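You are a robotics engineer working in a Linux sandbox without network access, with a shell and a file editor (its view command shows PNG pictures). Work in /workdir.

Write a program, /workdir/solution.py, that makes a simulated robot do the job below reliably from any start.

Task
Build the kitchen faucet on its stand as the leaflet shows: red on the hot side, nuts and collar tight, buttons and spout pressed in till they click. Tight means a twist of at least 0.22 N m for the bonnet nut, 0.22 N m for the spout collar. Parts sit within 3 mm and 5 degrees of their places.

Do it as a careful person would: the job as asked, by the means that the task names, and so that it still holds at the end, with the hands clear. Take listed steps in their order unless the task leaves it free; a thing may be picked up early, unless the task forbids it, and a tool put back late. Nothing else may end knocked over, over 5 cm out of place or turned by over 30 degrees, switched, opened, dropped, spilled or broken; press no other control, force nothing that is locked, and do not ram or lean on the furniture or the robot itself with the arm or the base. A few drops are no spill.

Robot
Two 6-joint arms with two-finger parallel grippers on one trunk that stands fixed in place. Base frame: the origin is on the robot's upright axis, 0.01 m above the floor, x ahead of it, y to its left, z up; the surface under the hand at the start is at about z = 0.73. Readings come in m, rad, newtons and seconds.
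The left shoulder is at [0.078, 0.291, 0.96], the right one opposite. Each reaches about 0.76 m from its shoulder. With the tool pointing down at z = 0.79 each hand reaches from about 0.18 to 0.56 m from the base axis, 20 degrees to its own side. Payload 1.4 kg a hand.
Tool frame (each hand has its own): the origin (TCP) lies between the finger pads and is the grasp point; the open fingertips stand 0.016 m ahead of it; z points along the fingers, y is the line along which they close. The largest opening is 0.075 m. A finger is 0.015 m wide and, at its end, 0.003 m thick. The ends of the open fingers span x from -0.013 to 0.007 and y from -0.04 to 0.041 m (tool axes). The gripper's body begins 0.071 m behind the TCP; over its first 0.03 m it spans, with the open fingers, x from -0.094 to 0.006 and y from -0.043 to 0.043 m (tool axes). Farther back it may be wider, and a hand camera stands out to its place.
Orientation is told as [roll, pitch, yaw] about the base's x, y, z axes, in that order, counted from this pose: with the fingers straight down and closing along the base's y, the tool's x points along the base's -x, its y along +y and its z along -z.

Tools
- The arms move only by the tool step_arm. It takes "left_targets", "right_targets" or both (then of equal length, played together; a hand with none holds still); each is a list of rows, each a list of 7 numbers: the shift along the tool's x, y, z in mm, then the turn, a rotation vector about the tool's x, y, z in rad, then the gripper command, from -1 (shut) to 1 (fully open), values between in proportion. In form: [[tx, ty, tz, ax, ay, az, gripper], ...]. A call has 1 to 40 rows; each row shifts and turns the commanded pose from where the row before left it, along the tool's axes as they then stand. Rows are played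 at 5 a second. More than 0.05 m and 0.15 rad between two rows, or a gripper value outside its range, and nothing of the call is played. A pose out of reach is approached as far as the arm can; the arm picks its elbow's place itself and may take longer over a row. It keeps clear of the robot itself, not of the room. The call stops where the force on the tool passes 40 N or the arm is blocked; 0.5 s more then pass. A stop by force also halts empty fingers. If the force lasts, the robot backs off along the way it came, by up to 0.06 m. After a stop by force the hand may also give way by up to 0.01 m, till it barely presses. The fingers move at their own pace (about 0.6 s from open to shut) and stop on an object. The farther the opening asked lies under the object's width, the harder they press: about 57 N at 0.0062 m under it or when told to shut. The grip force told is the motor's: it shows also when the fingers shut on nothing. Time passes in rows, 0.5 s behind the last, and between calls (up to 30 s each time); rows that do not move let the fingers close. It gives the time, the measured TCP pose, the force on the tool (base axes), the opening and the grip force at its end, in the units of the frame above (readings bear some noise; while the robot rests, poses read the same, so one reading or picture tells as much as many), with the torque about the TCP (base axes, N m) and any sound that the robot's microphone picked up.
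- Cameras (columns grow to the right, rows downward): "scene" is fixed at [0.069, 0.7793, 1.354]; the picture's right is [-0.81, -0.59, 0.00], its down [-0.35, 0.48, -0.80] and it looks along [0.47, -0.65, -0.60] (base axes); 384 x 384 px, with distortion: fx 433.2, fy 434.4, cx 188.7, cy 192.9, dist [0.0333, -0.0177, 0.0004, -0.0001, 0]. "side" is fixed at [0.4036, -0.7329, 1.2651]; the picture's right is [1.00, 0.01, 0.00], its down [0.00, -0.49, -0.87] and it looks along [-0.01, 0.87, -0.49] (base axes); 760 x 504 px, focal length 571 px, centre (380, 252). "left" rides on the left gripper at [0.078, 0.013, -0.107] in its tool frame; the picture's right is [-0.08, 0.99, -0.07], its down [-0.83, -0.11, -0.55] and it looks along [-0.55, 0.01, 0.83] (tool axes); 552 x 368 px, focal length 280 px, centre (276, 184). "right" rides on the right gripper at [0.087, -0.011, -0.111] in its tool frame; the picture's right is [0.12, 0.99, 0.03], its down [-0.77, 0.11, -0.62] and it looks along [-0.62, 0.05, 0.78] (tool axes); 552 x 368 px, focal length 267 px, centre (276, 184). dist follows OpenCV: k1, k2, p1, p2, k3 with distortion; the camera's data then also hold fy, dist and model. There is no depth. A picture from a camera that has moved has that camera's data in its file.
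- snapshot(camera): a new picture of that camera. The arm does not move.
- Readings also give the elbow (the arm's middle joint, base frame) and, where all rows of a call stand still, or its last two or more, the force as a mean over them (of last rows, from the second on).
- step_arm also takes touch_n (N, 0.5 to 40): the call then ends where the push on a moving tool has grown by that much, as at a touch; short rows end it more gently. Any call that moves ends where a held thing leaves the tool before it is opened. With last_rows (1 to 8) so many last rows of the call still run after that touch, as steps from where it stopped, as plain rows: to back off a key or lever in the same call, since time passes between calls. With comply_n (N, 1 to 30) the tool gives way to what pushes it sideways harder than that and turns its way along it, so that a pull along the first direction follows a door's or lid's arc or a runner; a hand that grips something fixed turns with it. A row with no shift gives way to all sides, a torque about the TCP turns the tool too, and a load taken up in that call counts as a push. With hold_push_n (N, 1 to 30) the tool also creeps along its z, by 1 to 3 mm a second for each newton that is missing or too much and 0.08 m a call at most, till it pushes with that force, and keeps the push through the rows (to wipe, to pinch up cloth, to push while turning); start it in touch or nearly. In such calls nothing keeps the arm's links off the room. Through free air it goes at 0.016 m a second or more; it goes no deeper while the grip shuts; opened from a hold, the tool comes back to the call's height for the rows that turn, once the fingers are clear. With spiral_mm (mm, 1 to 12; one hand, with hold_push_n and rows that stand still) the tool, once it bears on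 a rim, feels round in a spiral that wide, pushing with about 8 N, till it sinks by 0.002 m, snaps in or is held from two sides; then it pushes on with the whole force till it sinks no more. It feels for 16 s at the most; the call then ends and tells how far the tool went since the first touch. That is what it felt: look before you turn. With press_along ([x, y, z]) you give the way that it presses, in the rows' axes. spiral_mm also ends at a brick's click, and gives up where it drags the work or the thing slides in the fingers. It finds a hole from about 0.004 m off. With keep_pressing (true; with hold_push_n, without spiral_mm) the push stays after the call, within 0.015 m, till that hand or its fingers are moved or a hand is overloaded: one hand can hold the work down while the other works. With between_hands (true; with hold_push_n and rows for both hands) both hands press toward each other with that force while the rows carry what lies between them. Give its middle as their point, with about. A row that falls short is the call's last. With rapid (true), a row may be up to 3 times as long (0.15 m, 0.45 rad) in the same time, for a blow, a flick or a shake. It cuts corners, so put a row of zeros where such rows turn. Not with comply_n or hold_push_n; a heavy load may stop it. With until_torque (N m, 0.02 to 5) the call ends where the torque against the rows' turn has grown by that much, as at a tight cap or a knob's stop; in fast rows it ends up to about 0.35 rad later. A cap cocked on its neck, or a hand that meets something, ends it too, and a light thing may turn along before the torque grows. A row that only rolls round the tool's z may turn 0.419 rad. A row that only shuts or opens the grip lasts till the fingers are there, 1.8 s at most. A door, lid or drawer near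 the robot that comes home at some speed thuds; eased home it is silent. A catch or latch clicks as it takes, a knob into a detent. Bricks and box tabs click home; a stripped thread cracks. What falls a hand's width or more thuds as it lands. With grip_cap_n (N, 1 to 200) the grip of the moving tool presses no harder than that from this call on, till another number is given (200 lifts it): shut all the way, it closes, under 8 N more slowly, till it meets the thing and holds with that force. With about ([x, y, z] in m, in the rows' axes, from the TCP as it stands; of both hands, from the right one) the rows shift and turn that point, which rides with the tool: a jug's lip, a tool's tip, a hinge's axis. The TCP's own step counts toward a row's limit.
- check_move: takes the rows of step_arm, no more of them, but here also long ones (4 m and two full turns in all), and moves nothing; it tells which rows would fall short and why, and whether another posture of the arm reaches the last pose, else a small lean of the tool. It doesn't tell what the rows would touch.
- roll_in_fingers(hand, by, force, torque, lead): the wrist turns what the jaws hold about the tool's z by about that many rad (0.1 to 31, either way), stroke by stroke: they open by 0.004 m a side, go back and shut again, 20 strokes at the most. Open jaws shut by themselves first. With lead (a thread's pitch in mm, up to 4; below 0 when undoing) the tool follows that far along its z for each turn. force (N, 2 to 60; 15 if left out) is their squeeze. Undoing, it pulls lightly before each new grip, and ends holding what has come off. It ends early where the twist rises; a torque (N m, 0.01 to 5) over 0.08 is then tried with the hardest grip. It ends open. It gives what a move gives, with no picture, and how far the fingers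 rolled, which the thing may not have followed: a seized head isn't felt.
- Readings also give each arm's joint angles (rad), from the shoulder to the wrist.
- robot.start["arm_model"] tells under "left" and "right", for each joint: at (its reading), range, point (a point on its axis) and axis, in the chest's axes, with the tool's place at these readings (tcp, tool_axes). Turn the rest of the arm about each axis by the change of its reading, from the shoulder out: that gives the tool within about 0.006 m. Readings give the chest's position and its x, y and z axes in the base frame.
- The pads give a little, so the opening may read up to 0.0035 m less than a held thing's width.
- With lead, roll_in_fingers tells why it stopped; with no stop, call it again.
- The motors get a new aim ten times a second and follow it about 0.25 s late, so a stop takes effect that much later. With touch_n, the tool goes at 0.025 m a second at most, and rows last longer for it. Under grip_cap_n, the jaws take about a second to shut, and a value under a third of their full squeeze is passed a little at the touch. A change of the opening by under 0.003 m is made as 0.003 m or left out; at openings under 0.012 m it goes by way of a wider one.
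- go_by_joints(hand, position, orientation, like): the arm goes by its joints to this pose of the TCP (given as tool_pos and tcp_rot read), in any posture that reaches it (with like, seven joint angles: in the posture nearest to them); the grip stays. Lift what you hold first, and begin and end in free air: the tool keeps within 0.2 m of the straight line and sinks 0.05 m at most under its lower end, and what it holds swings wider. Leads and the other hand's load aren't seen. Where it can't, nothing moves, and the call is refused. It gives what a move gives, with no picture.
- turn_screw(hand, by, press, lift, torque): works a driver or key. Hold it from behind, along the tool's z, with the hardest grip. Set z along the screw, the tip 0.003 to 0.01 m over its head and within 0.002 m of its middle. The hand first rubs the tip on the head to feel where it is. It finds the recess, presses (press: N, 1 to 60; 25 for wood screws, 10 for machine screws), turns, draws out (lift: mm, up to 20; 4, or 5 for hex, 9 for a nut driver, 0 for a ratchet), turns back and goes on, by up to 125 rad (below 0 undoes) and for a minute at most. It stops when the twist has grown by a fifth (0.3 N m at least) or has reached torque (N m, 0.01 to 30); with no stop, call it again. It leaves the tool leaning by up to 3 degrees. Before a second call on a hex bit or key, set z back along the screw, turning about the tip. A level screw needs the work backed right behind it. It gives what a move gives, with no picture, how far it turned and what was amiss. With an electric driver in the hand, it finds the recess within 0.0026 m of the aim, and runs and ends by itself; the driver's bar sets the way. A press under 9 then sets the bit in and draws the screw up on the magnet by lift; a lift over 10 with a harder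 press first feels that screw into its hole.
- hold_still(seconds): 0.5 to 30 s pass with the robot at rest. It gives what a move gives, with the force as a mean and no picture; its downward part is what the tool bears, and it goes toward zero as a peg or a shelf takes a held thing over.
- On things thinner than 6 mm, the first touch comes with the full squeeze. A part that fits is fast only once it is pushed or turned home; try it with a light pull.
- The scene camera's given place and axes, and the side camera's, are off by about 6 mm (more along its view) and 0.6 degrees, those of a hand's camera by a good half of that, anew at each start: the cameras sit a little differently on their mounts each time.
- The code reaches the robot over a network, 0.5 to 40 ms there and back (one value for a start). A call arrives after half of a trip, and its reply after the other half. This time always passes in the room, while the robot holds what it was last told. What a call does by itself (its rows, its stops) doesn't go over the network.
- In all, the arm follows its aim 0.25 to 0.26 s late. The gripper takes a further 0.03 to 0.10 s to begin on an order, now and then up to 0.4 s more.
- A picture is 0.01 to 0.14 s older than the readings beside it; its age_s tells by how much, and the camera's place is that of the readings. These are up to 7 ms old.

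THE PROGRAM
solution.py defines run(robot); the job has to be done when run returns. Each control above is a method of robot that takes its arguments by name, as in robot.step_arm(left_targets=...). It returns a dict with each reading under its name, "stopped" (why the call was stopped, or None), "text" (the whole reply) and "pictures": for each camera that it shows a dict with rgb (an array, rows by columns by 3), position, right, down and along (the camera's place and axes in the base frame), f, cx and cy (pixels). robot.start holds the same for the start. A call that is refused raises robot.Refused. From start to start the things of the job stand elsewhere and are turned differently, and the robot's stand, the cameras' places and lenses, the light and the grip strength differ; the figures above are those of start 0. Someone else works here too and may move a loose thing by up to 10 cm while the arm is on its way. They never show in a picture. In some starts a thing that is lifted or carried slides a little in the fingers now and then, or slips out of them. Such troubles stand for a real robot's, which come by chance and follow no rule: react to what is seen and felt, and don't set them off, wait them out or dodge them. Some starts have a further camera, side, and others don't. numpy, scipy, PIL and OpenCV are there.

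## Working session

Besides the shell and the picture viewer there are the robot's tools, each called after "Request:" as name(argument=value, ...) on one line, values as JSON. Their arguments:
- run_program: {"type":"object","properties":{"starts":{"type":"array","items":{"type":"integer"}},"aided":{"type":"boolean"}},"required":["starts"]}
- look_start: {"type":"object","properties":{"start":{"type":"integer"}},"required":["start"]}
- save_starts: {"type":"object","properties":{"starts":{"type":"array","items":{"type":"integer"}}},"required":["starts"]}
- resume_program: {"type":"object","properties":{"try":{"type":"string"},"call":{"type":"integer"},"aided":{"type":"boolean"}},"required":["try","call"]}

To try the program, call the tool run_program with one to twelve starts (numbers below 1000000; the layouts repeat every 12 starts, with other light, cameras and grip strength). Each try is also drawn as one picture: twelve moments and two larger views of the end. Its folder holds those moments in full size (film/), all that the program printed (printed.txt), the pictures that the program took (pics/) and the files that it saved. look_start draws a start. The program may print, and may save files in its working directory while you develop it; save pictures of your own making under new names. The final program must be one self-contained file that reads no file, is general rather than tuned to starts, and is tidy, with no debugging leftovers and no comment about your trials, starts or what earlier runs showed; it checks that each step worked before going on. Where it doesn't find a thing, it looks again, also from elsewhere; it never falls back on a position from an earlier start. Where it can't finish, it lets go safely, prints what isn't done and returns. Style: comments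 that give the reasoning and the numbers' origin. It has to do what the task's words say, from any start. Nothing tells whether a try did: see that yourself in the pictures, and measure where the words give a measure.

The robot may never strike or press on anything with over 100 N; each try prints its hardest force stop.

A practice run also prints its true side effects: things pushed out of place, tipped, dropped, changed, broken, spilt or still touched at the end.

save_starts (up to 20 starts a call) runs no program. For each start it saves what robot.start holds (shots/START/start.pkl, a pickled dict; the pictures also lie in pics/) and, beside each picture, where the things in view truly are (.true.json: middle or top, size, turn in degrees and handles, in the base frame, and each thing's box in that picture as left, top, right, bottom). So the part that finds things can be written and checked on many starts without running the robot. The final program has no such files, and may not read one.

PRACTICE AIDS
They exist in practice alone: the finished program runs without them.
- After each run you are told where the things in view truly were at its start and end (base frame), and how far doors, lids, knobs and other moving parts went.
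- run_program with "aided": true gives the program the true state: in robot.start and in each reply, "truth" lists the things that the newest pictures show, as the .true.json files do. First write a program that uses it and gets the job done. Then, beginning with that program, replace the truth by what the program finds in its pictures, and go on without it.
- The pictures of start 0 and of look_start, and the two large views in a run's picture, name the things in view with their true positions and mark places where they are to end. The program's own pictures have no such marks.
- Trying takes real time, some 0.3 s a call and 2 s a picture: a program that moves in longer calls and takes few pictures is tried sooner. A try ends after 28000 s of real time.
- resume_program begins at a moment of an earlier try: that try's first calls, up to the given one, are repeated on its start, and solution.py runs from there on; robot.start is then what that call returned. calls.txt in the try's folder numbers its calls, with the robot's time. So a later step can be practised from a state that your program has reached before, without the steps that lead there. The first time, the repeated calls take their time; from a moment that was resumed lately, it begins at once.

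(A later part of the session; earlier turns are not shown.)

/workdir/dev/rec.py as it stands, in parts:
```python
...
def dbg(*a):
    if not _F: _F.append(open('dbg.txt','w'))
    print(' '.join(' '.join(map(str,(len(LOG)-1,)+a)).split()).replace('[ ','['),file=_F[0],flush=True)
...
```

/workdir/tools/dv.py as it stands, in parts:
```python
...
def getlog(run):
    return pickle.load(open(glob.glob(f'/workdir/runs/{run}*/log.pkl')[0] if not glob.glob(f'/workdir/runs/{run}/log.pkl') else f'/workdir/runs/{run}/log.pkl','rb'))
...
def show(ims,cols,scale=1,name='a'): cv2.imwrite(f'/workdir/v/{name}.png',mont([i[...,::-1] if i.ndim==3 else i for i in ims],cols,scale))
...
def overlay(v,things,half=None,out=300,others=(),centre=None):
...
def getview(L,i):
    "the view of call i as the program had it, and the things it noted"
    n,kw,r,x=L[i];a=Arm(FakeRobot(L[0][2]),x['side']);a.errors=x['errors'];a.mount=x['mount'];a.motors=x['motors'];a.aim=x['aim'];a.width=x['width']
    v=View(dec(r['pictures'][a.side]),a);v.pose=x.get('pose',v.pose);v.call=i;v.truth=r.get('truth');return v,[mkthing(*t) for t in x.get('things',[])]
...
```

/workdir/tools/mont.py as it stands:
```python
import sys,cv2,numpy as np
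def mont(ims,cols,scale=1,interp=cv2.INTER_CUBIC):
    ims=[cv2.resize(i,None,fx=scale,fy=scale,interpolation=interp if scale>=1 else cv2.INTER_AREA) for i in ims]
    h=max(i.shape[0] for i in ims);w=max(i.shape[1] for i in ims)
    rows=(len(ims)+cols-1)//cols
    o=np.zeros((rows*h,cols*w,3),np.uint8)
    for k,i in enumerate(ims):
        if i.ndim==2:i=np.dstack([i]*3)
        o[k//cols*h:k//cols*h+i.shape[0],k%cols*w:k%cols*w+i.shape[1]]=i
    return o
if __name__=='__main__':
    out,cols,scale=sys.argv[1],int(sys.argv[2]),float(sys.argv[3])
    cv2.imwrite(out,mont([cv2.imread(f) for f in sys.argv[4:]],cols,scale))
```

```bash
cd /workdir && cat src/50_fit.py src/40_view.py; cat tools/dv.py | head -120
```

```text
# ---------------------------------------------------------------------------------------------
# Fitting a shape's edges to pictures
# ---------------------------------------------------------------------------------------------

class Thing:
    """A shape at a pose and size."""

    def __init__(self, kind, at, size, colour=None):
        self.kind, self.pose, self.size, self.colour = kind, at, size, colour
        self.shape, self.name = SHAPES[kind], (kind, colour)

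    def __str__(self):
        return f"{self.colour} {self.kind}" if self.colour else self.kind

    @property
    def place(self):
        return self.pose[:3, 3]

    @property
    def middle(self):
        return self.point(*WEIGHTS[self.kind][1])

    @property
    def marks(self):
        """A few points on its edges."""
        return apply(self.pose, self.shape.edges[::12, :3] * self.size)

    def at(self, T):
        twin = copy(self)
        twin.pose = T
        return twin

    def carrying(self, other):
        """A thing made of this one and another, as they stand."""
        both, T = self.at(self.pose), inv(self.pose) @ other.pose
        both.shape = self.shape.joined(other.shape, pose(T[:3, 3] / self.size, rotvec(T[:3, :3])))
        return both

    def local(self, points):
        return (points - self.place) @ self.pose[:3, :3] / self.size

    def point(self, x, y, z):
        return apply(self.pose, np.array([x, y, z]) * MM * self.size)

    def distance(self, points, far=0.03):
        """Clearance of each point from the thing, up to far."""
        points, least = self.local(points), np.full(points.shape[:-1], far / self.size)
        for solid in self.shape.solids:
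            near = norm(points - solid.middle) < solid.radius + least
            least[near] = np.minimum(least[near], solid.distance(points[near]))
        return least * self.size

    def hides(self, points, eye, swell):
        points, eye = self.local(points), self.local(eye)
        hidden, lines = np.zeros(len(points), bool), unit(points - eye)
        for solid in self.shape.solids:
            to = solid.middle - eye
            near = ~hidden & (to @ to - (lines @ to) ** 2 < (solid.radius + 2 * abs(swell)) ** 2)
            if near.any():
                hidden[near] = solid.hides(points[near], eye, swell)
        return hidden


class Sighting:
    """Those edges of a thing that a view can see, past the hand and the other things."""

    def __init__(self, thing, view, others=()):
        self.thing, self.view = thing, view
        edges, eye = thing.shape.edges, thing.local(view.eye)
        self.index = np.arange(len(edges))[::max(1, int(norm(eye) / 0.17))]
        edges = edges[self.index]
        along, radius = edges[:, 3:6], edges[:, 6:]
        toward = eye - edges[:, :3]
        toward -= along * (toward * along).sum(axis=1, keepdims=True)
        share = np.minimum(np.abs(radius) / (norm(toward)[:, None] + 1e-9), 1)
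        toward = unit(toward)
        points = edges[:, :3] + np.abs(radius) * share * toward \
            + radius * np.sqrt(1 - share ** 2) * np.cross(along, toward)
        world = apply(thing.pose, points * thing.size)
        seen = (share[:, 0] < 0.6) & view.shows(world)
        for other in (thing, *[o for o in others if o is not thing]):
            if seen.any():
                swell = (-0.3 if other is thing else 0.8) * MM
                seen[seen] = ~other.hides(world[seen], view.eye, swell)
        self.points, self.along, self.most = points[seen], along[seen], len(seen)
        self.index = self.index[seen]

    def __len__(self):
        return len(self.points)

    def outline(self):
        """The samples in the room and in the picture, with the edges' normals there."""
        world = apply(self.thing.pose, self.points * self.thing.size)
        pixels = self.view.project(world)
        ahead = self.view.project(world + self.along @ self.thing.pose[:3, :3].T * 1e-4)
        return world, pixels, unit(ahead - pixels) @ [[0, 1], [-1, 0]]

    def profiles(self, pixels, normals, steps):
        """Across each edge: the slope that way, and how well the picture's edge lines up."""
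        slope = self.view.slopes(pixels[:, None] + normals[:, None] * steps[:, None])
        nx, ny = normals.T[..., None, None]
        across = norm(slope[..., :3] * nx + slope[..., 3:] * ny)
        return across, (across / (norm(slope) + 1e-9)) ** 6

    def peaks(self, pixels, normals, reach):
        """For each sample, the offset (px) of the likeliest edge across it, and its merit."""
        steps = np.arange(-int(3 * reach) - 2, int(3 * reach) + 3) * PROFILE_STEP
        across, lined_up = self.profiles(pixels, normals, steps)
        before, here, after = across[:, :-2], across[:, 1:-1], across[:, 2:]
        offset = steps[1:-1] + PROFILE_STEP / 2 * (before - after) \
            / np.minimum(before - 2 * here + after, -1e-9)
        merit = np.where((here >= before) & (here > after), here / (here + EDGE_CONTRAST)
                         * lined_up[:, 1:-1] / (1 + (offset / reach) ** 2), 0)
        best = np.arange(len(pixels)), merit.argmax(axis=1)
        return np.where(merit[best] > 0, offset[best], 0), merit[best]

    def merit(self, reach=1.0):
        """Near 0 on bare wood, 0.5 and more where the edges are there."""
        return self.peaks(*self.outline()[1:], reach)[1] if len(self) else np.zeros(0)

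    def pulls(self, world, pixels, normals):
        """How far (px) each edge moves with the thing's shift, turn and growth."""
        view, lever = self.view, world - self.thing.place
        depth = (world - view.eye) @ view.pose[:3, 2]
        pull = np.c_[normals * view.f, -(normals * (pixels - view.centre)).sum(axis=1)]
        pull = pull @ view.pose[:3, :3].T / depth[:, None]
        return np.c_[pull, np.cross(lever, pull), (lever * pull).sum(axis=1)]

    def equations(self, reach):
        """Normal equations for the thing's shift, turn and growth."""
        if not len(self):
            return np.zeros((7, 7)), np.zeros(7)
        outline = self.outline()
        offset, merit = self.peaks(*outline[1:], reach)
        J, weight = self.pulls(*outline), (merit / (0.7 * reach)) ** 2
        return J.T @ (J * weight[:, None]), J.T @ (offset * weight)


EDGE_CONTRAST = 0.02  # slope of log brightness per pixel at which an edge counts half
PROFILE_STEP = 0.6    # px


def spread(sideways, height, lean, yaw):
    """The covariance of a pose that may well be off by so many mm and degrees."""
    return np.diag(np.r_[np.array([sideways, sideways, height]) * MM,
                         np.radians([lean, lean, yaw])] ** 2)


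def search(sightings, covariance):
    """The step, from a grid over all likely ones, that lays most edges on slopes."""
    sightings = [(s, s.outline()) for s in sightings if len(s) > 5]
    if not sightings:
        return np.zeros(6)
    root = np.linalg.cholesky(covariance)
    J = np.vstack([s.pulls(*outline)[:, :6] for s, outline in sightings]) @ root
    sizes, ways = np.linalg.svd(J / np.sqrt(len(J)), full_matrices=False)[1:]
    mesh = 0.6  # px by which the edges move from one trial to the next
    while np.prod(2 * np.floor(2.6 * sizes / mesh) + 1) > 4000:
        mesh *= 1.1
    trials = np.array(list(product(*[np.arange(-n, n + 1) * mesh / max(size, 1e-9) for size in sizes
                                     for n in [int(2.6 * size / mesh)]]))) @ ways
    trials = trials[norm(trials) < 3]
    some = np.arange(0, len(J), 1 + len(J) // 700)
    at = (trials @ J[some].T / PROFILE_STEP).round().astype(int)
    far = np.abs(at).max() + 2
    across, lined_up = np.concatenate(
        [s.profiles(*outline[1:], np.arange(-far, far + 1) * PROFILE_STEP)
         for s, outline in sightings], axis=1)
    merit = ndimage.gaussian_filter1d(across / (across + 2 * EDGE_CONTRAST) * lined_up, mesh)
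    score = merit[some, at + far].mean(axis=1) * (1 - 0.012 * norm(trials) ** 2)
    return root @ trials[score.argmax()]


def merit_of(sightings, reach=1.0):
    return np.concatenate([s.merit(reach) for s in sightings] + [np.zeros(5)]).mean()


def likeliest(ways, views, others):
    """Of many poses of a thing, the one whose edges lie nearest to those in the views."""
    return max(ways, key=lambda way: merit_of([Sighting(way, view, others) for view in views], 2))


def fit(thing, views, covariance, others=()):
    """Moves a thing onto its edges in the views; returns the merit of the fit."""
    expected, prior = thing.pose, inv(covariance)
    thing.pose = moved(expected, search([Sighting(thing, v, others) for v in views], covariance))
    sightings = [Sighting(thing, view, others) for view in views]
    for reach in (2, 1.5, 1, 1, 0.8):
        H, g = prior.copy(), prior @ gap(thing.pose, expected)
        for sighting in sightings:
            dH, dg = sighting.equations(reach)
            H, g = H + dH[:6, :6], g + dg[:6]
        thing.pose = moved(thing.pose, np.linalg.solve(H, g))
    return merit_of(sightings)


def fit_loose(thing, views, covariance, others):
    """Like fit. A cartridge's square stem looks the same after a quarter turn, so both ways
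    are tried, and the lugs decide."""
    merit = fit(thing, views, covariance, others)
    if thing.kind == "cartridge":
        turned = thing.at(thing.pose @ spin(2, np.pi / 2))
        merit_turned = fit(turned, views, spread(0.7, 0.7, 0.2, 3), others)
        if merit_turned > merit + 0.01:
            merit, thing.pose = merit_turned, turned.pose
    return merit


def carried(lever):
    """Takes a shift and turn at one point to those at a point that far from it."""
    K = np.eye(6)
    K[:3, 3:] = -np.cross(np.eye(3), lever)
    return K


# ---------------------------------------------------------------------------------------------
# Pictures
# ---------------------------------------------------------------------------------------------

class View:
    """A hand camera's picture with the camera's pose (columns: right, down, along)."""

    def __init__(self, picture, arm):
        self.rgb = np.ascontiguousarray(picture["rgb"])
        self.f = picture["f"]
        self.centre = np.array([picture["cx"], picture["cy"]]) - 0.5  # in pixel indices
        if arm.mount is None:
            axes = np.column_stack([picture["right"], picture["down"], picture["along"]])
            arm.mount = inv(arm.told) @ pose(picture["position"], rotvec(axes))
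        self.arm, self.readings, self.width = arm, arm.q - arm.offset, arm.width
        self.errors = np.zeros(6)  # of these very readings, as far as they are known
        self.place_camera()

    def place_camera(self):
        self.q = self.readings + self.arm.offset + self.errors
        self.pose = forward(self.arm.base, self.q) @ self.arm.mount

    @property
    def eye(self):
        return self.pose[:3, 3]

    @property
    def tool(self):
        return self.pose @ inv(self.arm.mount)

    def project(self, points):
        local = (points - self.eye) @ self.pose[:3, :3]
        return local[..., :2] / np.maximum(local[..., 2:], 0.01) * self.f + self.centre

    def rays(self, pixels):
        """Sight lines in the camera's own axes."""
        return unit(np.c_[(pixels - self.centre) / self.f, np.ones(len(pixels))])

    def uncovered(self, solids):
        """1 where none of the solids, given by their corners, is in the picture."""
        bare = np.ones(self.rgb.shape[:2], np.uint8)
        for corners in solids:
            if ((corners - self.eye) @ self.pose[:3, 2]).min() > 0.01:
                outline = self.project(corners).round().astype(np.int32)
                cv2.fillConvexPoly(bare, cv2.convexHull(outline), 0)
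        return bare

    @cached_property
    def free(self):
        """1 where the picture is not covered by the hand itself."""
        free = self.uncovered([apply(self.tool, corners) for corners in hand_solids(self.width)])
        return cv2.erode(free, np.ones((5, 5), np.uint8), borderValue=0)

    def shows(self, points):
        column, row = self.project(points).round().astype(int).T
        rows, columns = self.free.shape
        return self.free[row.clip(0, rows - 1), column.clip(0, columns - 1)] > 0

    @cached_property
    def marks(self):
        """SIFT features: their sight lines, their looks and roughly where they meet the table."""
        keys, looks = cv2.SIFT_create(1200, contrastThreshold=0.008).detectAndCompute(
            cv2.cvtColor(self.rgb, cv2.COLOR_RGB2GRAY), self.free)
        if len(keys) < 20:
            return None
        rays = self.rays(np.array([k.pt for k in keys]) - 0.25)  # SIFT reports 1/4 px too much
        down = rays @ self.pose[:3, :3].T
        spots = self.eye + down * ((TABLE - self.eye[2]) / np.minimum(down[:, 2:], -0.15))
        return rays, np.sqrt(looks / looks.sum(axis=1, keepdims=True)), spots[:, :2]

    @cached_property
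    def tones(self):
        """Log colours, whose differences are alike in light and shade."""
        return cv2.GaussianBlur(np.log(self.rgb.astype(np.float32) + 60), (0, 0), 0.6)

    def weighted(self, known):
        """The tones with a fourth channel: how well each pixel shows the table. What lies on
        the outline of a known thing is most likely that thing."""
        rows, columns = np.indices(self.free.shape)
        steep = -self.rays(np.c_[columns.ravel(), rows.ravel()]) @ self.pose[2, :3]
        bare = self.uncovered([apply(thing.pose, solid.points * thing.size)
                               for thing in known for solid in thing.shape.solids])
        weight = np.maximum(steep - 0.3, 0).reshape(rows.shape) ** 2 * self.free * (0.1 + bare)
        return np.dstack([self.tones, weight.astype(np.float32)])

    @cached_property
    def gradients(self):
        return [cv2.Scharr(self.tones, -1, dx, 1 - dx, scale=1 / 32) for dx in (1, 0)]

    def slopes(self, pixels):
        pixels = pixels.astype(np.float32)
        return np.concatenate([cv2.remap(g, pixels, None, cv2.INTER_CUBIC)
                               for g in self.gradients], axis=-1)


import sys,pickle,glob;sys.path[:0]=['/workdir','/workdir/tools']
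from sol import *
import sol
from mont import mont
np.set_printoptions(precision=1,suppress=True,linewidth=200)
def getlog(run):
    return pickle.load(open(glob.glob(f'/workdir/runs/{run}*/log.pkl')[0] if not glob.glob(f'/workdir/runs/{run}/log.pkl') else f'/workdir/runs/{run}/log.pkl','rb'))
def dec(p): return {**p,'rgb':cv2.imdecode(np.frombuffer(p['rgb'],np.uint8),1)}
def show(ims,cols,scale=1,name='a'): cv2.imwrite(f'/workdir/v/{name}.png',mont([i[...,::-1] if i.ndim==3 else i for i in ims],cols,scale))
sol.dbg=print
class FakeRobot:
    def __init__(s,st): s.start=st
def loadviews(run,raw=True):
    "views with uncalibrated poses (raw) or as the program had them"
    L=getlog(run);rb=FakeRobot(L[0][2]);arms={h:Arm(rb,h) for h in('left','right')};V=[]
    for i,(n,kw,r,x) in enumerate(L):
        if 'time' in r:
            for a in arms.values(): a.read(r)
        if 'cp' in x:
            T=np.eye(4);T[:3,:3]=x['cR'];T[:3,3]=x['cp'];arms[x['h']].aim=inverse(arms[x['h']].base,T)
        if n=='snapshot' and kw['camera'] in arms:
            a=arms[kw['camera']]
            if 'aim' in x: a.aim=x['aim']
            if not raw: a.offset=x['offset'];a.mount=x['mount']
            v=View(dec(r['pictures'][a.side]),a);v.call=i;v.x=x;v.truth=r.get('truth');V.append(v)
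    return L,list(arms.values()),V
def overlay(v,things,half=None,out=300,others=(),centre=None):
    S=[Sighting(t,v,list(others)+list(things)) for t in things]
    P=[s.outline()[1] for s in S]
    c=centre if centre is not None else ((P[0].min(0)+P[0].max(0))/2 if len(P[0]) else v.project(things[0].place))
    if half is None: half=np.ptp(P[0],axis=0).max()/2+8 if len(P[0]) else 50
    k=out/(2*half);M=np.array([[k,0,out/2-k*c[0]],[0,k,out/2-k*c[1]]])
    im=cv2.warpAffine(v.rgb,M,(out,out),flags=cv2.INTER_CUBIC)
    for p,col in zip(P,[(0,255,0),(0,255,255),(255,0,255)]*20):
        for u in p@M[:,:2].T+M[:,2]: cv2.circle(im,tuple((u*16).round().astype(int)),10,col,-1,cv2.LINE_AA,4)
    return np.ascontiguousarray(im[::-1,::-1])
import warnings;warnings.filterwarnings('ignore',message='.*slice.*')
def ortho(T,z,xr,yr,k,W):
    x,y=np.meshgrid(np.arange(-xr,xr,1/k),np.arange(-yr,yr,1/k),indexing='ij');P=apply(T,np.stack([-x,-y,z+0*x],-1)*MM);a=[];
    for v in W:
        p=v.project(P).astype(np.float32);im=cv2.remap(v.rgb,p,None,1).astype(np.float32);im[cv2.remap(v.free,p,None,0)==0]=np.nan;a.append(im)
    im=np.nan_to_num(np.nanmean(a,0)).astype(np.uint8);im[::10*k,::4]=255;im[::4,::10*k]=255;return im
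def groups(pairs,reach=1.2,minn=15):
    "pairs: list of Sighting; per edge group the sideways(out)/up correction in mm"
    sh=pairs[0].thing.shape;gid=np.repeat(np.arange(len(sh.groups)),sh.groups);rows=[]
    for s in pairs:
        if not len(s):continue
        t,v=s.thing,s.view;w,p,n=s.outline();e=sh.edges[s.index]
        d=np.where(e[:,6:]!=0,unit(s.points-e[:,:3]),unit(np.cross(e[:,3:6],UP)))@t.pose[:3,:3].T
        rows.append((s,p,n,gid[s.index],np.c_[((v.project(w+d*MM)-p)*n).sum(1),((v.project(w+t.pose[:3,2]*MM)-p)*n).sum(1)]))
    X=np.zeros((len(sh.groups),2));G=np.concatenate([r[3] for r in rows]);J=np.vstack([r[4] for r in rows])
    for it in range(6):
        o,m=map(np.concatenate,zip(*[s.peaks(p+n*(j*X[g]).sum(1)[:,None],n,reach if it<3 else .9) for s,p,n,g,j in rows]))
        for g in set(G):
            k=G==g;A=J[k]*m[k,None];X[g]+=np.linalg.solve(A.T@A+np.eye(2)*.3,A.T@(o[k]*m[k]))
    for g in sorted(set(G)):
        e=sh.edges[gid==g];c=e[:,:3].mean(0)/MM;k=G==g
        if k.sum()>=minn: print(f"  {t.kind} g{g} c=({c[0]:.1f},{c[1]:.1f},{c[2]:.1f})",f"sil {e[0,6]/MM:.1f}" if e[0,6] else ('line' if abs(e[0,3:6]@e[len(e)//3,3:6])>.999 else f"r={norm(e[:,:3]/MM-c).mean():.1f}"),f"n={k.sum()} m={m[k].mean():.2f} out {X[g,0]:+.1f} up {X[g,1]:+.1f}")
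def truethings(T,size=None):
    "truth list -> Things"
    out=[]
    if size is None: size=[t['size'][0]/.2615 for t in T if 'plate' in t['name']][0]
    for t in T:
        k=t['name'].split()[-1];c=np.array(t['centre']);a=np.radians(t['yaw'])
        if k in('leaflet','carton'):continue
        c[2]=t['foot_top_z'][0]
        if k in('plate','cartridge','spout'):a+=np.pi/2
        P=pose(c,[0,0,a])
        if k=='lever':P=P@pose([-.0255*size,0,0])
        if k=='spout':P=P@pose([.0535*size,0,0])
        out.append(Thing(k,P,size,{'hot':'red','cold':'blue'}.get(t['name'].split()[0])));out[-1].tilt=t['tilt']
    return out
def mkthing(k,P,size,c,added):
    t=Thing(k,P,size,c)
    for kk,T in added:t.shape=t.shape.joined(SHAPES[kk],T)
    return t
def getview(L,i):
    "the view of call i as the program had it, and the things it noted"
    n,kw,r,x=L[i];a=Arm(FakeRobot(L[0][2]),x['side']);a.errors=x['errors'];a.mount=x['mount'];a.motors=x['motors'];a.aim=x['aim'];a.width=x['width']
    v=View(dec(r['pictures'][a.side]),a);v.pose=x.get('pose',v.pose);v.call=i;v.truth=r.get('truth');return v,[mkthing(*t) for t in x.get('things',[])]
def full(L,i,k=1.5,marks=True):
    v,T=getview(L,i);im=cv2.resize(v.rgb,None,fx=k,fy=k,interpolation=cv2.INTER_CUBIC)
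    for t,col in zip(T if marks else [],[(0,255,0),(0,255,255),(255,0,255)]*9):
        s=Sighting(t,v,T)
        if len(s):
            for u in (s.outline()[1]+.5)*k-.5: cv2.circle(im,tuple((u*16).round().astype(int)),9,col,-1,cv2.LINE_AA,4)
    cv2.putText(im,str(i),(5,20),0,.6,(255,255,0),2);return im
class Replay:
    "gives the logged replies in order"
    class Refused(Exception):pass
    def __init__(s,L): s.L=L;s.i=0;s.start=L[0][2]
    def __getattr__(s,n):
        def f(**kw):
            s.i+=1;m,_,r,_=s.L[s.i];assert m==n,(s.i,m,n)
            return {**r,'pictures':{c:dec(p) for c,p in r['pictures'].items()}}
        return f
def swept(run):
    L=getlog(run);R=Replay(L);arms=[Arm(R,h) for h in('left','right')];return L,arms,sweep(arms)
def alltruth(L,upto=66):
    T={}
    for e in L[:upto]:
        for t in e[2].get('truth') or []:
            if not any(k[0]==t['name'] and norm(np.array(k[1:])-t['centre'][:2])<.01 for k in T):T[(t['name'],*t['centre'][:2])]=t
    return truethings(list(T.values()))
import resource
def mem(): return resource.getrusage(0).ru_maxrss//1024
def newrobot(arms):
    r=Shape().box(-150, 177, -447, 447, 795, 872)
    for a in arms:r.turned([(74, 860), (74, 1050)], *a.foot[:2] / MM)
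    return r.solids
def state(run,key=None):
    "the scene kept at a STATE call"
    g=dict(vars(sol));exec(open('/workdir/dev/rec.py').read().split('def keep')[1].join(['import pickle\ndef keep','']).split('job=run')[0],g)
    L=getlog(run);D=pickle.load(open(f'/workdir/runs/{run}/states.pkl','rb'));key=key or min(D)
    S,more=g['restore'](FakeRobot({**L[0][2],**{k:v for e in L[:key+1] for k,v in e[2].items() if k[:5] in('left_','right')}}),D[key]);S.robot=newrobot(S.arms)
    if key==min(D):S.find_table_spots()
    else:S.table_spots=state(run).table_spots
    return S
def scene_at(n,step):
    "layout n, planned up to that step (parts taken in y order)"
```

```bash
cd /workdir && awk '$1>=761 && $1<=1000' runs/036_start58/dbg.txt | grep -v '   feel' | cut -c1-170 | head -90
```

```text
761 SIDE 0.59 [0.1 0.1 1.6 56.9 -16.9 -33. ] ('T', 461, -33, 79, -103.0, 4)
761 HOME [-0.3 -0.7 0. 0.9 -0.4 -67.7]
761 STATE {'n': 10, 'hot': 1}
761 None
761 PART red button inf None
761 FREE 13.7 left 27 [32. 44.7 0. ] 0.56
761 travel right ((0, 0), (0, 8), (8, 8)) 0 [30. 30.]
762 travel left ((0, 0), (0, 10), (10, 8)) 0 [30. 17.1]
764 loose red button 0.64 [2.9 -0.6 0.5 -3.2 0.1 -0.8]
767 loose red button 0.52 [-0.2 0.6 0.7 0.8 0.5 0.1]
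768 loose red button 0.53 [-1.2 -2.2 1.8 1.7 1.6 0.1]
772 SLIDE [32. 44.7 0. ] [34.9 52.4 0. ]
773 loose red button 0.69 [-3.3 -4.3 -0.6 -1. -2.8 -3. ]
773 PART red button 7.5 ('left', 25)
773 travel left ((0, 0), (0, 10), (10, 8)) 0 [15.3 24.5]
775 loose red button 0.62 [-0.3 0.9 -0.4 3.1 1.5 -0.1]
783 loose red button 0.54 [-1.8 2.2 1.2 -3.4 -1. 0. ]
783 pick miss [-4.3 2.7 -1.6 -0.1 2.4 0.1]
789 loose red button 0.59 [-0.4 -0.8 0.9 1.1 1.6 -0. ]
789 pick miss [-4.9 2.2 -1.1 -8.4 -0.4 3.8]
795 loose red button 0.60 [0.1 0.8 0. 0.3 0. -0.1]
795 pick miss [-4. 1.1 -2. -10.6 -11.6 0.5]
801 loose red button 0.60 [0.2 0. 0.1 0.1 -0.2 -0.1]
801 pick miss [-4.1 1.2 -1.6 -11.3 -16.3 3.1]
802 width 0.0192 0.020660466557663116
804 held 0.39 [-1.4 -0.2 -0.7 0.3 -2.1 -0. ]
804 travel left ((0, 3), (3, 8), (8, 8)) 0 [8.9 14. ]
806 look 0.64 0.56 h 9.2 [1.2 -4. ] [-16 -19 0]
808 look 0.66 0.56 h 9.1 [0.4 -0.7] [0 -17 0]
810 look 0.67 0.56 h 9.2 [-0.4 -0.1] [4 -13 0]
812 look 0.65 0.56 h 9.2 [-0.7 0.4] [7 -11 0]
814 look 0.67 0.56 h 9.0 [-0.8 0.3] [7 -13 0]
814 DIP 5 4.0 0.5 ('T', 515, 181, 104, 87.0, 0)
817 look 0.27 0.55 h 5.2 [-2.6 -0.8] [4 -8 0]
817 PRESS 24 5.2 ('T', 516, 182, 97, 89.0, 22)
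817 feel [-2.7 -0.8 -0. 0.1] [55 55 22 55 55 22]
818 feel [-2.6 -0.6 0.1 0.2] [55 51 22 61 55 22]
819 feel [-1.4 -0.3 0.5 -0.3] [55 50 22 76 55 22]
820 feel [-2. 0.6 1.2 1.4] [55 50 22 76 55 22]
821 feel [-0.6 0.1 0.5 4.1] [55 50 20 86 55 22]
822 feel [-1.5 1. 0.4 5. ] [55 52 20 86 55 22]
823 feel [-1.4 -0.6 0.4 2.1] [55 52 24 94 63 22]
824 feel [0.8 0.7 0.4 4.7] [55 58 24 94 63 22]
825 feel [-3.1 -0.9 0.9 1.8] [44 58 24 94 56 22]
826 feel [2. 2.1 0.7 7.1] [44 44 24 95 56 22]
827 feel [-0.4 0.1 0.6 3.4] [54 44 24 95 66 22]
828 feel [1.2 1.1 0.4 6.1] [54 46 24 98 66 22]
829 feel [-1.9 -0.9 0.7 1.6] [54 46 24 98 63 22]
830 feel [-0.3 0.2 -0.1 4.3] [54 46 24 103 63 22]
831 feel [-0.5 0.1 0.1 3.4] [54 51 24 103 63 22]
832 feel [-0.3 -0.4 0.9 5.4] [54 51 23 103 68 22]
834 SLID 0.27 0.38 [-4.4 -2.8 -1.9 73.8 -114. 0.1]
834 look 0.38 0.58 h 6.7 [3.3 1.8] [-52 89 -1]
834 FELT 5 1.7 0.7 ('T', 513, 182, 97, 89.0, 23)
836 look 0.38 0.54 h 6.4 [2.2 2. ] [-56 93 -1]
836 DIP 5 1.4 0.7 ('T', 514, 182, 97, 89.0, 23)
839 look 0.37 0.54 h 6.4 [2.3 2.2] [-57 94 -1]
839 PRESS 31 6.4 ('T', 514, 182, 97, 89.0, 22)
839 feel [2.3 2.2 -0. -1.1] [55 55 22 55 55 22]
840 feel [-1.9 -1.2 0.5 -2. ] [56 55 17 55 59 22]
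841 feel [-1.2 -0. -0.1 -1.3] [56 63 17 70 59 22]
842 feel [-5.5 -2.4 1.7 -7. ] [41 63 17 70 44 22]
843 feel [-1.7 0.4 -0.1 -2.3] [41 60 17 85 44 22]
844 feel [-2. -0. -0.1 -3.9] [41 66 17 89 44 22]
845 feel [-1.9 -0.3 0.7 -3.2] [41 66 21 102 45 22]
846 feel [-0.6 0.9 -0.2 -3.9] [41 65 21 110 45 22]
847 feel [-3.8 -2.3 2.1 -7.1] [30 65 23 110 33 22]
848 feel [2.1 0.9 -0.6 -6.7] [30 68 23 101 33 18]
849 feel [-0.5 -0.3 -0.2 -8.3] [43 68 23 101 38 18]
850 feel [3.9 1.1 -0.8 -4.7] [43 60 23 96 38 18]
851 feel [-3.1 -0.6 1.2 -10.5] [37 60 23 96 34 18]
852 feel [1.5 0.3 -0.7 -2.7] [37 52 21 94 34 18]
853 feel [1.7 0.8 -0.7 -2.1] [46 59 21 94 34 21]
854 feel [-3.2 -2.5 1.5 -5.1] [33 59 20 94 31 21]
856 SLID 0.29 0.39 [-2.1 -1.2 1.5 23.5 -35.9 0.7]
856 look 0.39 0.56 h 9.2 [3.7 0.9] [-63 120 -1]
856 FELT 5 4.2 0.7 ('T', 515, 184, 98, 89.0, 20)
858 look 0.37 0.57 h 9.3 [3.9 1. ] [-67 119 -1]
858 DIP 5 4.3 0.7 ('T', 515, 184, 98, 89.0, 20)
861 look 0.30 0.55 h 8.1 [2.7 0.2] [-68 115 -1]
861 PRESS 38 8.1 ('T', 516, 184, 96, 90.0, 24)
863 look 0.27 0.56 h 13.9 [-2.4 -2.5] [5 1 0]
865 look 0.30 0.58 h 10.2 [-1.5 -1.3] [12 -8 0]
867 look 0.29 0.57 h 10.1 [-1.7 -1.1] [16 -8 0]
869 look 0.30 0.56 h 10.1 [-1.6 -1.2] [17 -9 0]
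871 look 0.30 0.56 h 10.3 [-1.5 -1.1] [19 -8 0]
873 look 0.30 0.55 h 10.1 [-1.7 -0.8] [26 -9 0]
875 look 0.30 0.55 h 10.1 [-1.6 -0.8] [31 -11 0]
877 look 0.32 0.55 h 10.0 [-1.7 -0.4] [38 -12 0]
879 look 0.32 0.55 h 10.4 [-1.5 0.5] [45 -14 0]
```

```bash
cd /workdir && cat > /tmp/v.py <<'E'
from dv import *
import sys
L=getlog(sys.argv[1]);ims=[]
half=int(sys.argv[2])
for i in map(int,sys.argv[3:]):
    v,T=getview(L,i)
    im=overlay(v,T,half=half,out=400);cv2.putText(im,str(i),(5,20),0,.6,(255,255,0),2);ims.append(im)
show(ims,4)
E
./py /tmp/v.py 036_start58 70 783 801 804 814 817 834 863 879; awk '$1>=879 && $1<=1200' runs/036_start58/dbg.txt | grep -v '   feel' | grep -v ' feel \| look ' | cut -c1-150 | head -70
```

```text
885 DIP 5 5.5 0.7 ('T', 520, 184, 96, 92.0, 33)
888 PRESS 24 8.8 ('T', 519, 183, 96, 90.0, 23)
892 SLID 0.31 0.38 [-0.1 -0. 1.5 42.8 -63.6 -13.4]
892 FELT 5 0.6 3.1 ('T', 524, 188, 94, 90.0, 22)
894 DIP 5 0.7 3.1 ('T', 524, 188, 94, 90.0, 22)
897 PRESS 31 5.2 ('T', 525, 189, 93, 91.0, 22)
914 FELT 5 2.2 3.1 ('T', 522, 187, 94, 92.0, 25)
916 DIP 5 2.5 3.1 ('T', 522, 187, 94, 92.0, 25)
919 PRESS 38 6.8 ('T', 522, 187, 95, 91.0, 17)
923 SLID 0.37 0.46 [-2.2 -1.1 4.6 37.2 -53. -18.5]
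943 DIP 5 7.3 3.1 ('T', 522, 186, 95, 93.0, 21)
946 PRESS 24 11.9 ('T', 522, 186, 95, 93.0, 21)
952 FELT 5 1.0 4.9 ('T', 526, 192, 92, 94.0, 21)
954 DIP 5 0.5 4.9 ('T', 526, 192, 92, 94.0, 21)
957 SLID 0.27 0.43 [-0.4 -0.1 -0.2 -51.4 67.8 -2. ]
957 PRESS 31 3.6 ('T', 528, 193, 90, 96.0, 30)
974 FELT 5 4.8 4.9 ('T', 523, 187, 93, 99.0, 34)
976 DIP 5 5.4 4.9 ('T', 523, 187, 93, 99.0, 34)
979 PRESS 38 7.1 ('T', 525, 189, 91, 99.0, 33)
1003 DIP 5 4.3 4.9 ('T', 522, 185, 95, 98.0, 26)
1006 PRESS 24 9.0 ('T', 523, 186, 95, 98.0, 26)
1023 FELT 5 4.0 6.2 ('T', 518, 190, 95, 99.0, 27)
1025 DIP 5 3.4 6.2 ('T', 519, 190, 95, 99.0, 27)
1028 SLID 0.30 0.46 [-4.1 -3.5 5.4 10. -13.4 -4.2]
1028 PRESS 31 13.1 ('T', 519, 190, 95, 98.0, 19)
1031 FELT 5 1.9 6.2 ('T', 532, 196, 92, 98.0, 17)
1033 DIP 5 1.2 6.2 ('T', 533, 196, 91, 98.0, 17)
1036 PRESS 38 3.3 ('T', 534, 196, 84, 101.0, 36)
1038 TROUBLE the red button does not go on
1040 held 0.21 [-1.5 -0.1 -0.7 -0.5 3.4 0.5]
1040 travel left ((0, 0), (0, 8), (8, 8)) 0 [21.4 14. ]
1042 SLID 0.24 0.32 [1.5 1.2 -0.8 40.4 -57.2 -3.9]
1056 SLID 0.24 0.31 [-3. -2. -1.7 -43.8 60.5 5.4]
1060 SLID 0.25 0.36 [-1.1 -0.7 2. -113.8 158.9 -29.7]
1064 DIP 5 3.3 0.5 ('T', 529, 192, 90, 94.0, 25)
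1067 PRESS 24 4.8 ('T', 531, 193, 85, 97.0, 39)
1084 SLID 0.29 0.36 [-3.1 -1.8 2.5 -2.1 2.1 -0.7]
1084 FELT 5 4.6 0.3 ('T', 530, 193, 85, 98.0, 42)
1086 DIP 5 4.3 0.3 ('T', 531, 193, 85, 98.0, 42)
1089 PRESS 31 8.6 ('T', 532, 193, 85, 98.0, 41)
1091 FELT 5 -1.0 0.3 ('T', 536, 196, 81, 98.0, 40)
1093 DIP 5 -5.8 0.3 ('T', 538, 195, 77, 98.0, 40)
1096 PRESS 28 -29.5 ('T', 554, 195, 51, 97.0, 38)
1105 SWING 43.5 ('T', 548, 191, 54, 94.0, 38)
1107 SWING 43.9 ('T', 549, 191, 55, 94.0, 37)
1110 PRESS 35 -35.1 ('T', 557, 191, 47, 94.0, 36)
1119 SWING 39.8 ('T', 551, 189, 50, 90.0, 37)
1121 SWING 40.2 ('T', 551, 189, 50, 90.0, 37)
1124 PRESS 42 -45.9 ('T', 565, 191, 37, 90.0, 34)
1124 TROUBLE the red button does not go home
1125 travel left ((0, 1), (1, 10), (10, 8)) 0 [-2.7 29.3]
1135 PART red button 2.6 ('left', 15)
1135 travel left ((0, 0), (0, 8), (8, 8)) 0 [30. 30.]
1137 loose red button 0.17 [3.7 -5.9 0.9 -0. -0.3 0.2]
1137 TROUBLE the red button is not where it was
1140 travel left ((0, 1), (1, 8), (8, 8)) 0 [30. 30.]
1143 travel left ((0, 0), (0, 8), (8, 8)) 0 [30. 30.]
1145 SIDE 0.22 [-0. -0.8 5.3 18.1 -2.7 -2. ] ('T', 461, 347, 3, 79.0, 0)
1145 SEARCH [('button', 'red')] [442. 345.6]
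1145 travel left ((0, 0), (0, 8), (8, 8)) 0 [30. 30.]
1147 travel left ((0, 0), (0, 8), (8, 8)) 0 [30. 30.]
1149 travel left ((0, 0), (0, 8), (8, 8)) 0 [30. 30.]
1151 found red button 1.66 [460.1 343.9 738.5]
1151 PART red button 2.7 ('left', 15)
1151 travel left ((0, 0), (0, 8), (8, 8)) 0 [30. 30.]
1153 loose red button 0.77 [2.7 0.4 1.1 -0.2 1.1 -0.2]
1162 loose red button 0.59 [0.9 -1. -0.4 -1.4 -0.3 0. ]
1162 pick miss [-0.2 -0.6 1.2 7.3 2.5 2.4]
1163 width 0.0195 0.020660466557663116
1165 held 0.58 [0.6 0.1 -1.1 -0.1 -0.8 -0. ]
```

View /workdir/v/a.png

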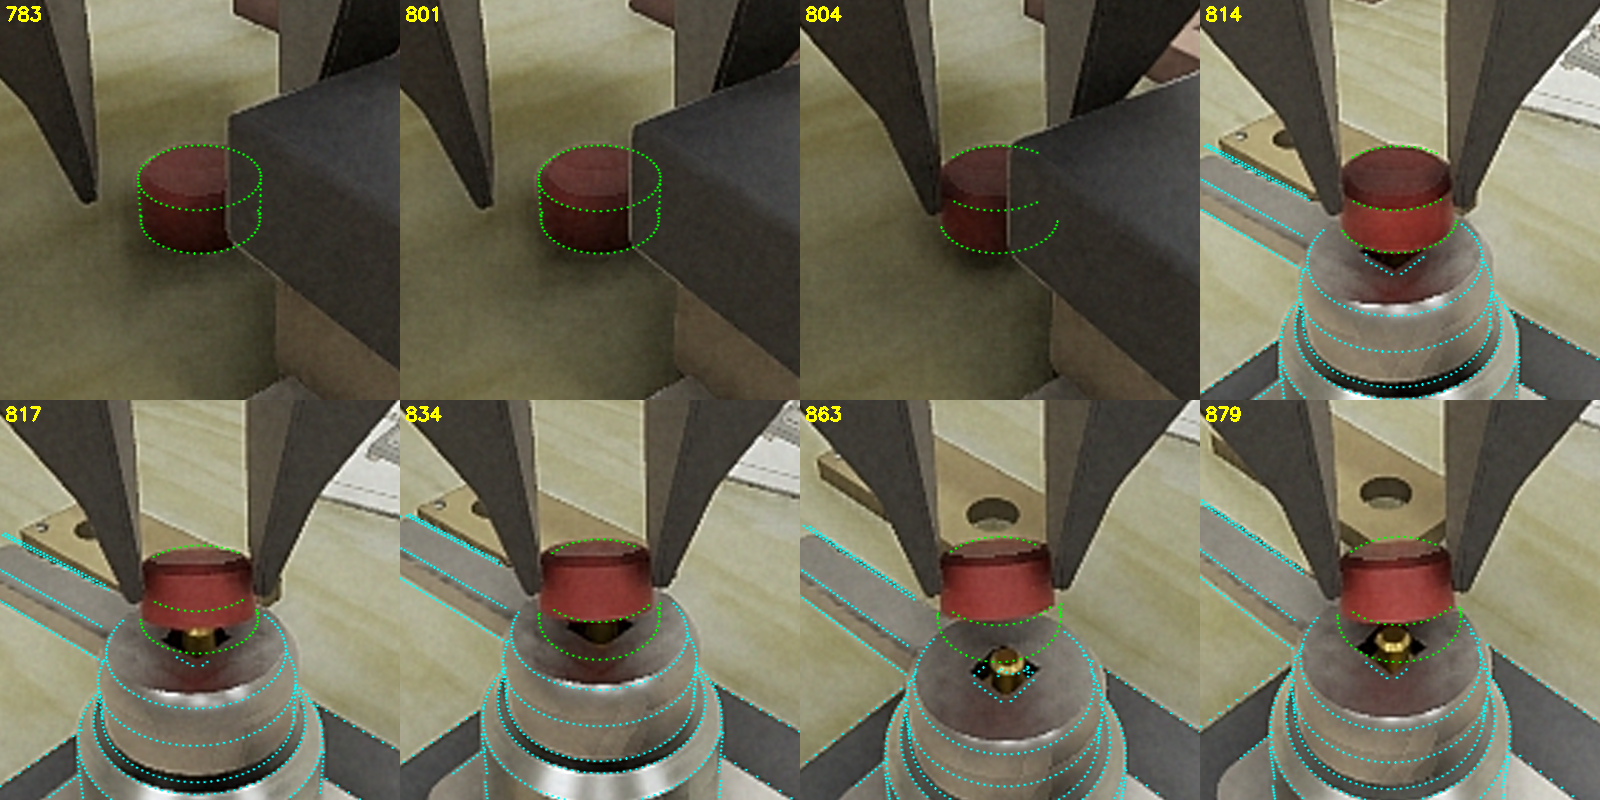

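```bash
cd /workdir && cat tools/bias.py; cat > tools/seq.py <<'E'
import sys,re,glob
kind=sys.argv[1]
for run in sys.argv[2:]:
  for f in sorted(glob.glob(f'/workdir/runs/{run}*/dbg.txt')):
    cur=None;out=[]
    for l in open(f):
        w=l.split()
        if len(w)<2:continue
        if w[1]=='PART':
            cur=kind in l
            if cur: out.append('\n '+f.split('/')[-2]+' '+w[0]+' '+' '.join(w[-2:]))
        elif cur and w[1] in('DIP','FELT'): out.append(f'{w[1][0]}{w[3]}')
        elif cur and w[1]=='PRESS': out.append(f'P{w[2]}:{w[3]}')
        elif cur and w[1] in('TROUBLE','SLID'): out.append(w[1][:4])
    print(' '.join(x for x in out).replace('\n ','\n')[1:] and '\n'.join(s[:190] for s in ' '.join(out).split('\n') if s.strip()))
E
python3 tools/seq.py button 029 031 032 033 035 036 | grep . ; python3 tools/seq.py spout 029 031 032 033 035 036 | grep .
```

```text
from dv import *
import re
from collections import defaultdict
for run in sys.argv[1:]:
    L=getlog(run);D=open(f'runs/{run}/dbg.txt').read().split('\n')
    T0=[t for e in L[:66] for t in e[2].get('truth') or []]
    table=np.median([t['foot_top_z'][0] for t in T0 if t['name'].split()[-1] in('nut','bell','lever','collar','button')]);size=np.median([t['size'][0]/.2615 for t in T0 if 'plate' in t['name']])
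    R=defaultdict(list);side=defaultdict(list);n=-1
    for l in D:
        m=re.match(r"(\d+) STATE {'n': (\d+)",l)
        if m:n=int(m[2])
        m=re.match(r"(\d+) look \S+ \S+ h (\S+)",l) or re.match(r"(\d+) SIDE \S+ \[\s*\S+ \S+ (\S+)",l)
        if m:
            i=int(m[1]);k=STEPS[n][0];P=L[i][3]['things'][0][1]
            c=[t for t in L[i][2].get('truth') or [] if t['name'].endswith(k)]
            if c:
                t=min(c,key=lambda t:norm(t['centre']-P[:3,3]));h=(t['foot_top_z'][0]-table)/size*1000-HEIGHTS[k][0]
                (side if 'SIDE' in l else R)[n].append((float(m[2]),h))
    print(run,f'size {size:.3f}')
    print('   ',' | '.join(f"{STEPS[n][0][:3]} {np.median(a[:,0]-a[:,1]):+.1f} low {a[a[:,1]<a[:,1].min()+.6,0].mean():.1f}/{a[:,1].min():.1f} S "+','.join(f'{x:.1f}/{y:.1f}' for x,y in side[n]) for n in R for a in [np.array(R[n])]))
 029_start0 661 ('left', 0) 
 029_start0 672 ('left', 5) D-1.7 P24:-0.2 P30:-1.0 
 029_start0 719 ('left', 20) D-4.2 P30:-0.8
 031_start28 1205 ('left', 15) D-3.8 P28:-1.1 
 031_start28 1233 ('left', 20) D1.5 P24:7.3 F-1.8 D-1.6 P24:0.8 P28:0.7
 031_start33 934 ('left', 30) 
 031_start33 959 ('left', 15) D-3.7 P28:-2.6 
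 031_start33 992 ('left', 15) D-2.6 P24:1.3 P28:1.1
 033_start46 885 inf None TROU 
 033_start46 897 inf None 
 033_start46 915 ('left', 20) TROU 
 033_start46 926 ('left', 20) TROU 
 033_start46 937 ('left', 20) TROU
 033_start47 979 ('left', 15) D-4.3 P28:-0.3 
 033_start47 1015 ('left', 35) 
 033_start47 1035 ('left', 15) D-3.6 P28:0.6
 036_start37 991 ('left', -10) D-1.0 P24:2.7 P28:2.7 
 036_start37 1022 ('left', 25) TROU 
 036_start37 1034 ('left', 25) D1.9 P24:7.0 F-2.9 P28:1.1
 036_start41 767 ('left', 15) D1.8 P24:6.9 F-2.2 D-2.6 P31:0.7 P28:0.7 
 036_start41 831 ('left', 20) D1.8 P24:6.4 F-2.4 D-3.0 P28:0.9
 036_start42 842 inf None 
 036_start42 858 ('left', 25) D1.8 P24:6.7 F-2.4 D-2.4 P31:0.8 P28:0.7 
 036_start42 901 ('left', 10) TROU 
 036_start42 933 ('left', 10) D-3.1 P28:0.0
 036_start56 714 inf None TROU 
 036_start56 734 inf None TROU TROU TROU
 036_start58 761 inf None 
 036_start58 773 ('left', 25) D4.0 P24:5.2 SLID F1.7 D1.4 P31:6.4 SLID F4.2 D4.3 P38:8.1 D5.5 P24:8.8 SLID F0.6 D0.7 P31:5.2 F2.2 D2.5 P38:6.8 SLID D7.3 P24:11.9 F1.0 D0.5 SLID P31:3.6 F4.8 
 036_start58 1135 ('left', 15) TROU 
 036_start58 1151 ('left', 15) D-1.9 P24:1.9 P28:1.9 
 036_start58 1186 ('left', 20) D1.7 P24:2.8 P28:2.9
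 029_start0 745 ('right', 60) SLID D-5.4 D-1.6 P6:18.8 F3.6 D1.9 P6:18.8 F3.2 D0.2 F-8.5 D-0.5 SLID P6:21.5 F1.0 D0.6 P6:19.3 F-0.9 D-2.0 P6:16.7 D-0.1 F-3.8 D3.5 P6:22.5 F2.3 D-1.5 P6:17.6 
 029_start0 1328 ('left', 10) P30:-3.2 P38:-2.3 P42:-18.3 P46:-21.9 TROU
 031_start28 1282 ('right', 60) D2.0 P6:26.0 F-1.4 D-0.7 P6:16.7 SLID 
 031_start28 1346 ('left', 15) SLID SLID P28:-2.1
 031_start33 1020 ('right', 60) D2.2 P6:26.2 F1.3 D0.4 P6:23.8 F-1.8 D-2.7 P6:19.8 
 031_start33 1082 ('left', 0) P28:-2.3
 033_start47 1070 ('right', 65) D3.8 P6:25.5 F1.2 D1.2 P6:25.0 F0.8 D0.9 P6:24.8 D5.7 P6:26.0 F1.3 D1.2 P6:24.8 F1.2 D1.1 P6:24.8 D3.6 P6:25.5 F0.8 D1.2 P6:24.7 F0.4 D0.1 P6:24.1 D3.3 P6:25.
 033_start47 1262 ('left', 5) TROU TROU TROU TROU
 036_start37 1072 ('right', 55) D-2.5 P6:20.3 
 036_start37 1145 ('left', 15) SLID P28:1.3
 036_start41 874 ('right', 65) D-0.4 P6:20.7 
 036_start41 929 ('left', 5) P28:0.1
 036_start42 958 ('right', 60) D0.9 P6:24.3 F-0.1 D0.4 P6:24.0 F-2.2 D-2.1 P6:22.0 D2.4 P6:26.2 F2.1 D2.2 P6:26.6 F5.6 D2.5 P6:26.6 D2.3 P6:26.2 F3.2 D2.5 P6:26.5 F4.8 D2.7 P6:27.0 D1.8 P6:2
 036_start58 1224 ('right', 65) D-5.4 
 036_start58 1270 ('left', 15) P28:-2.0
```

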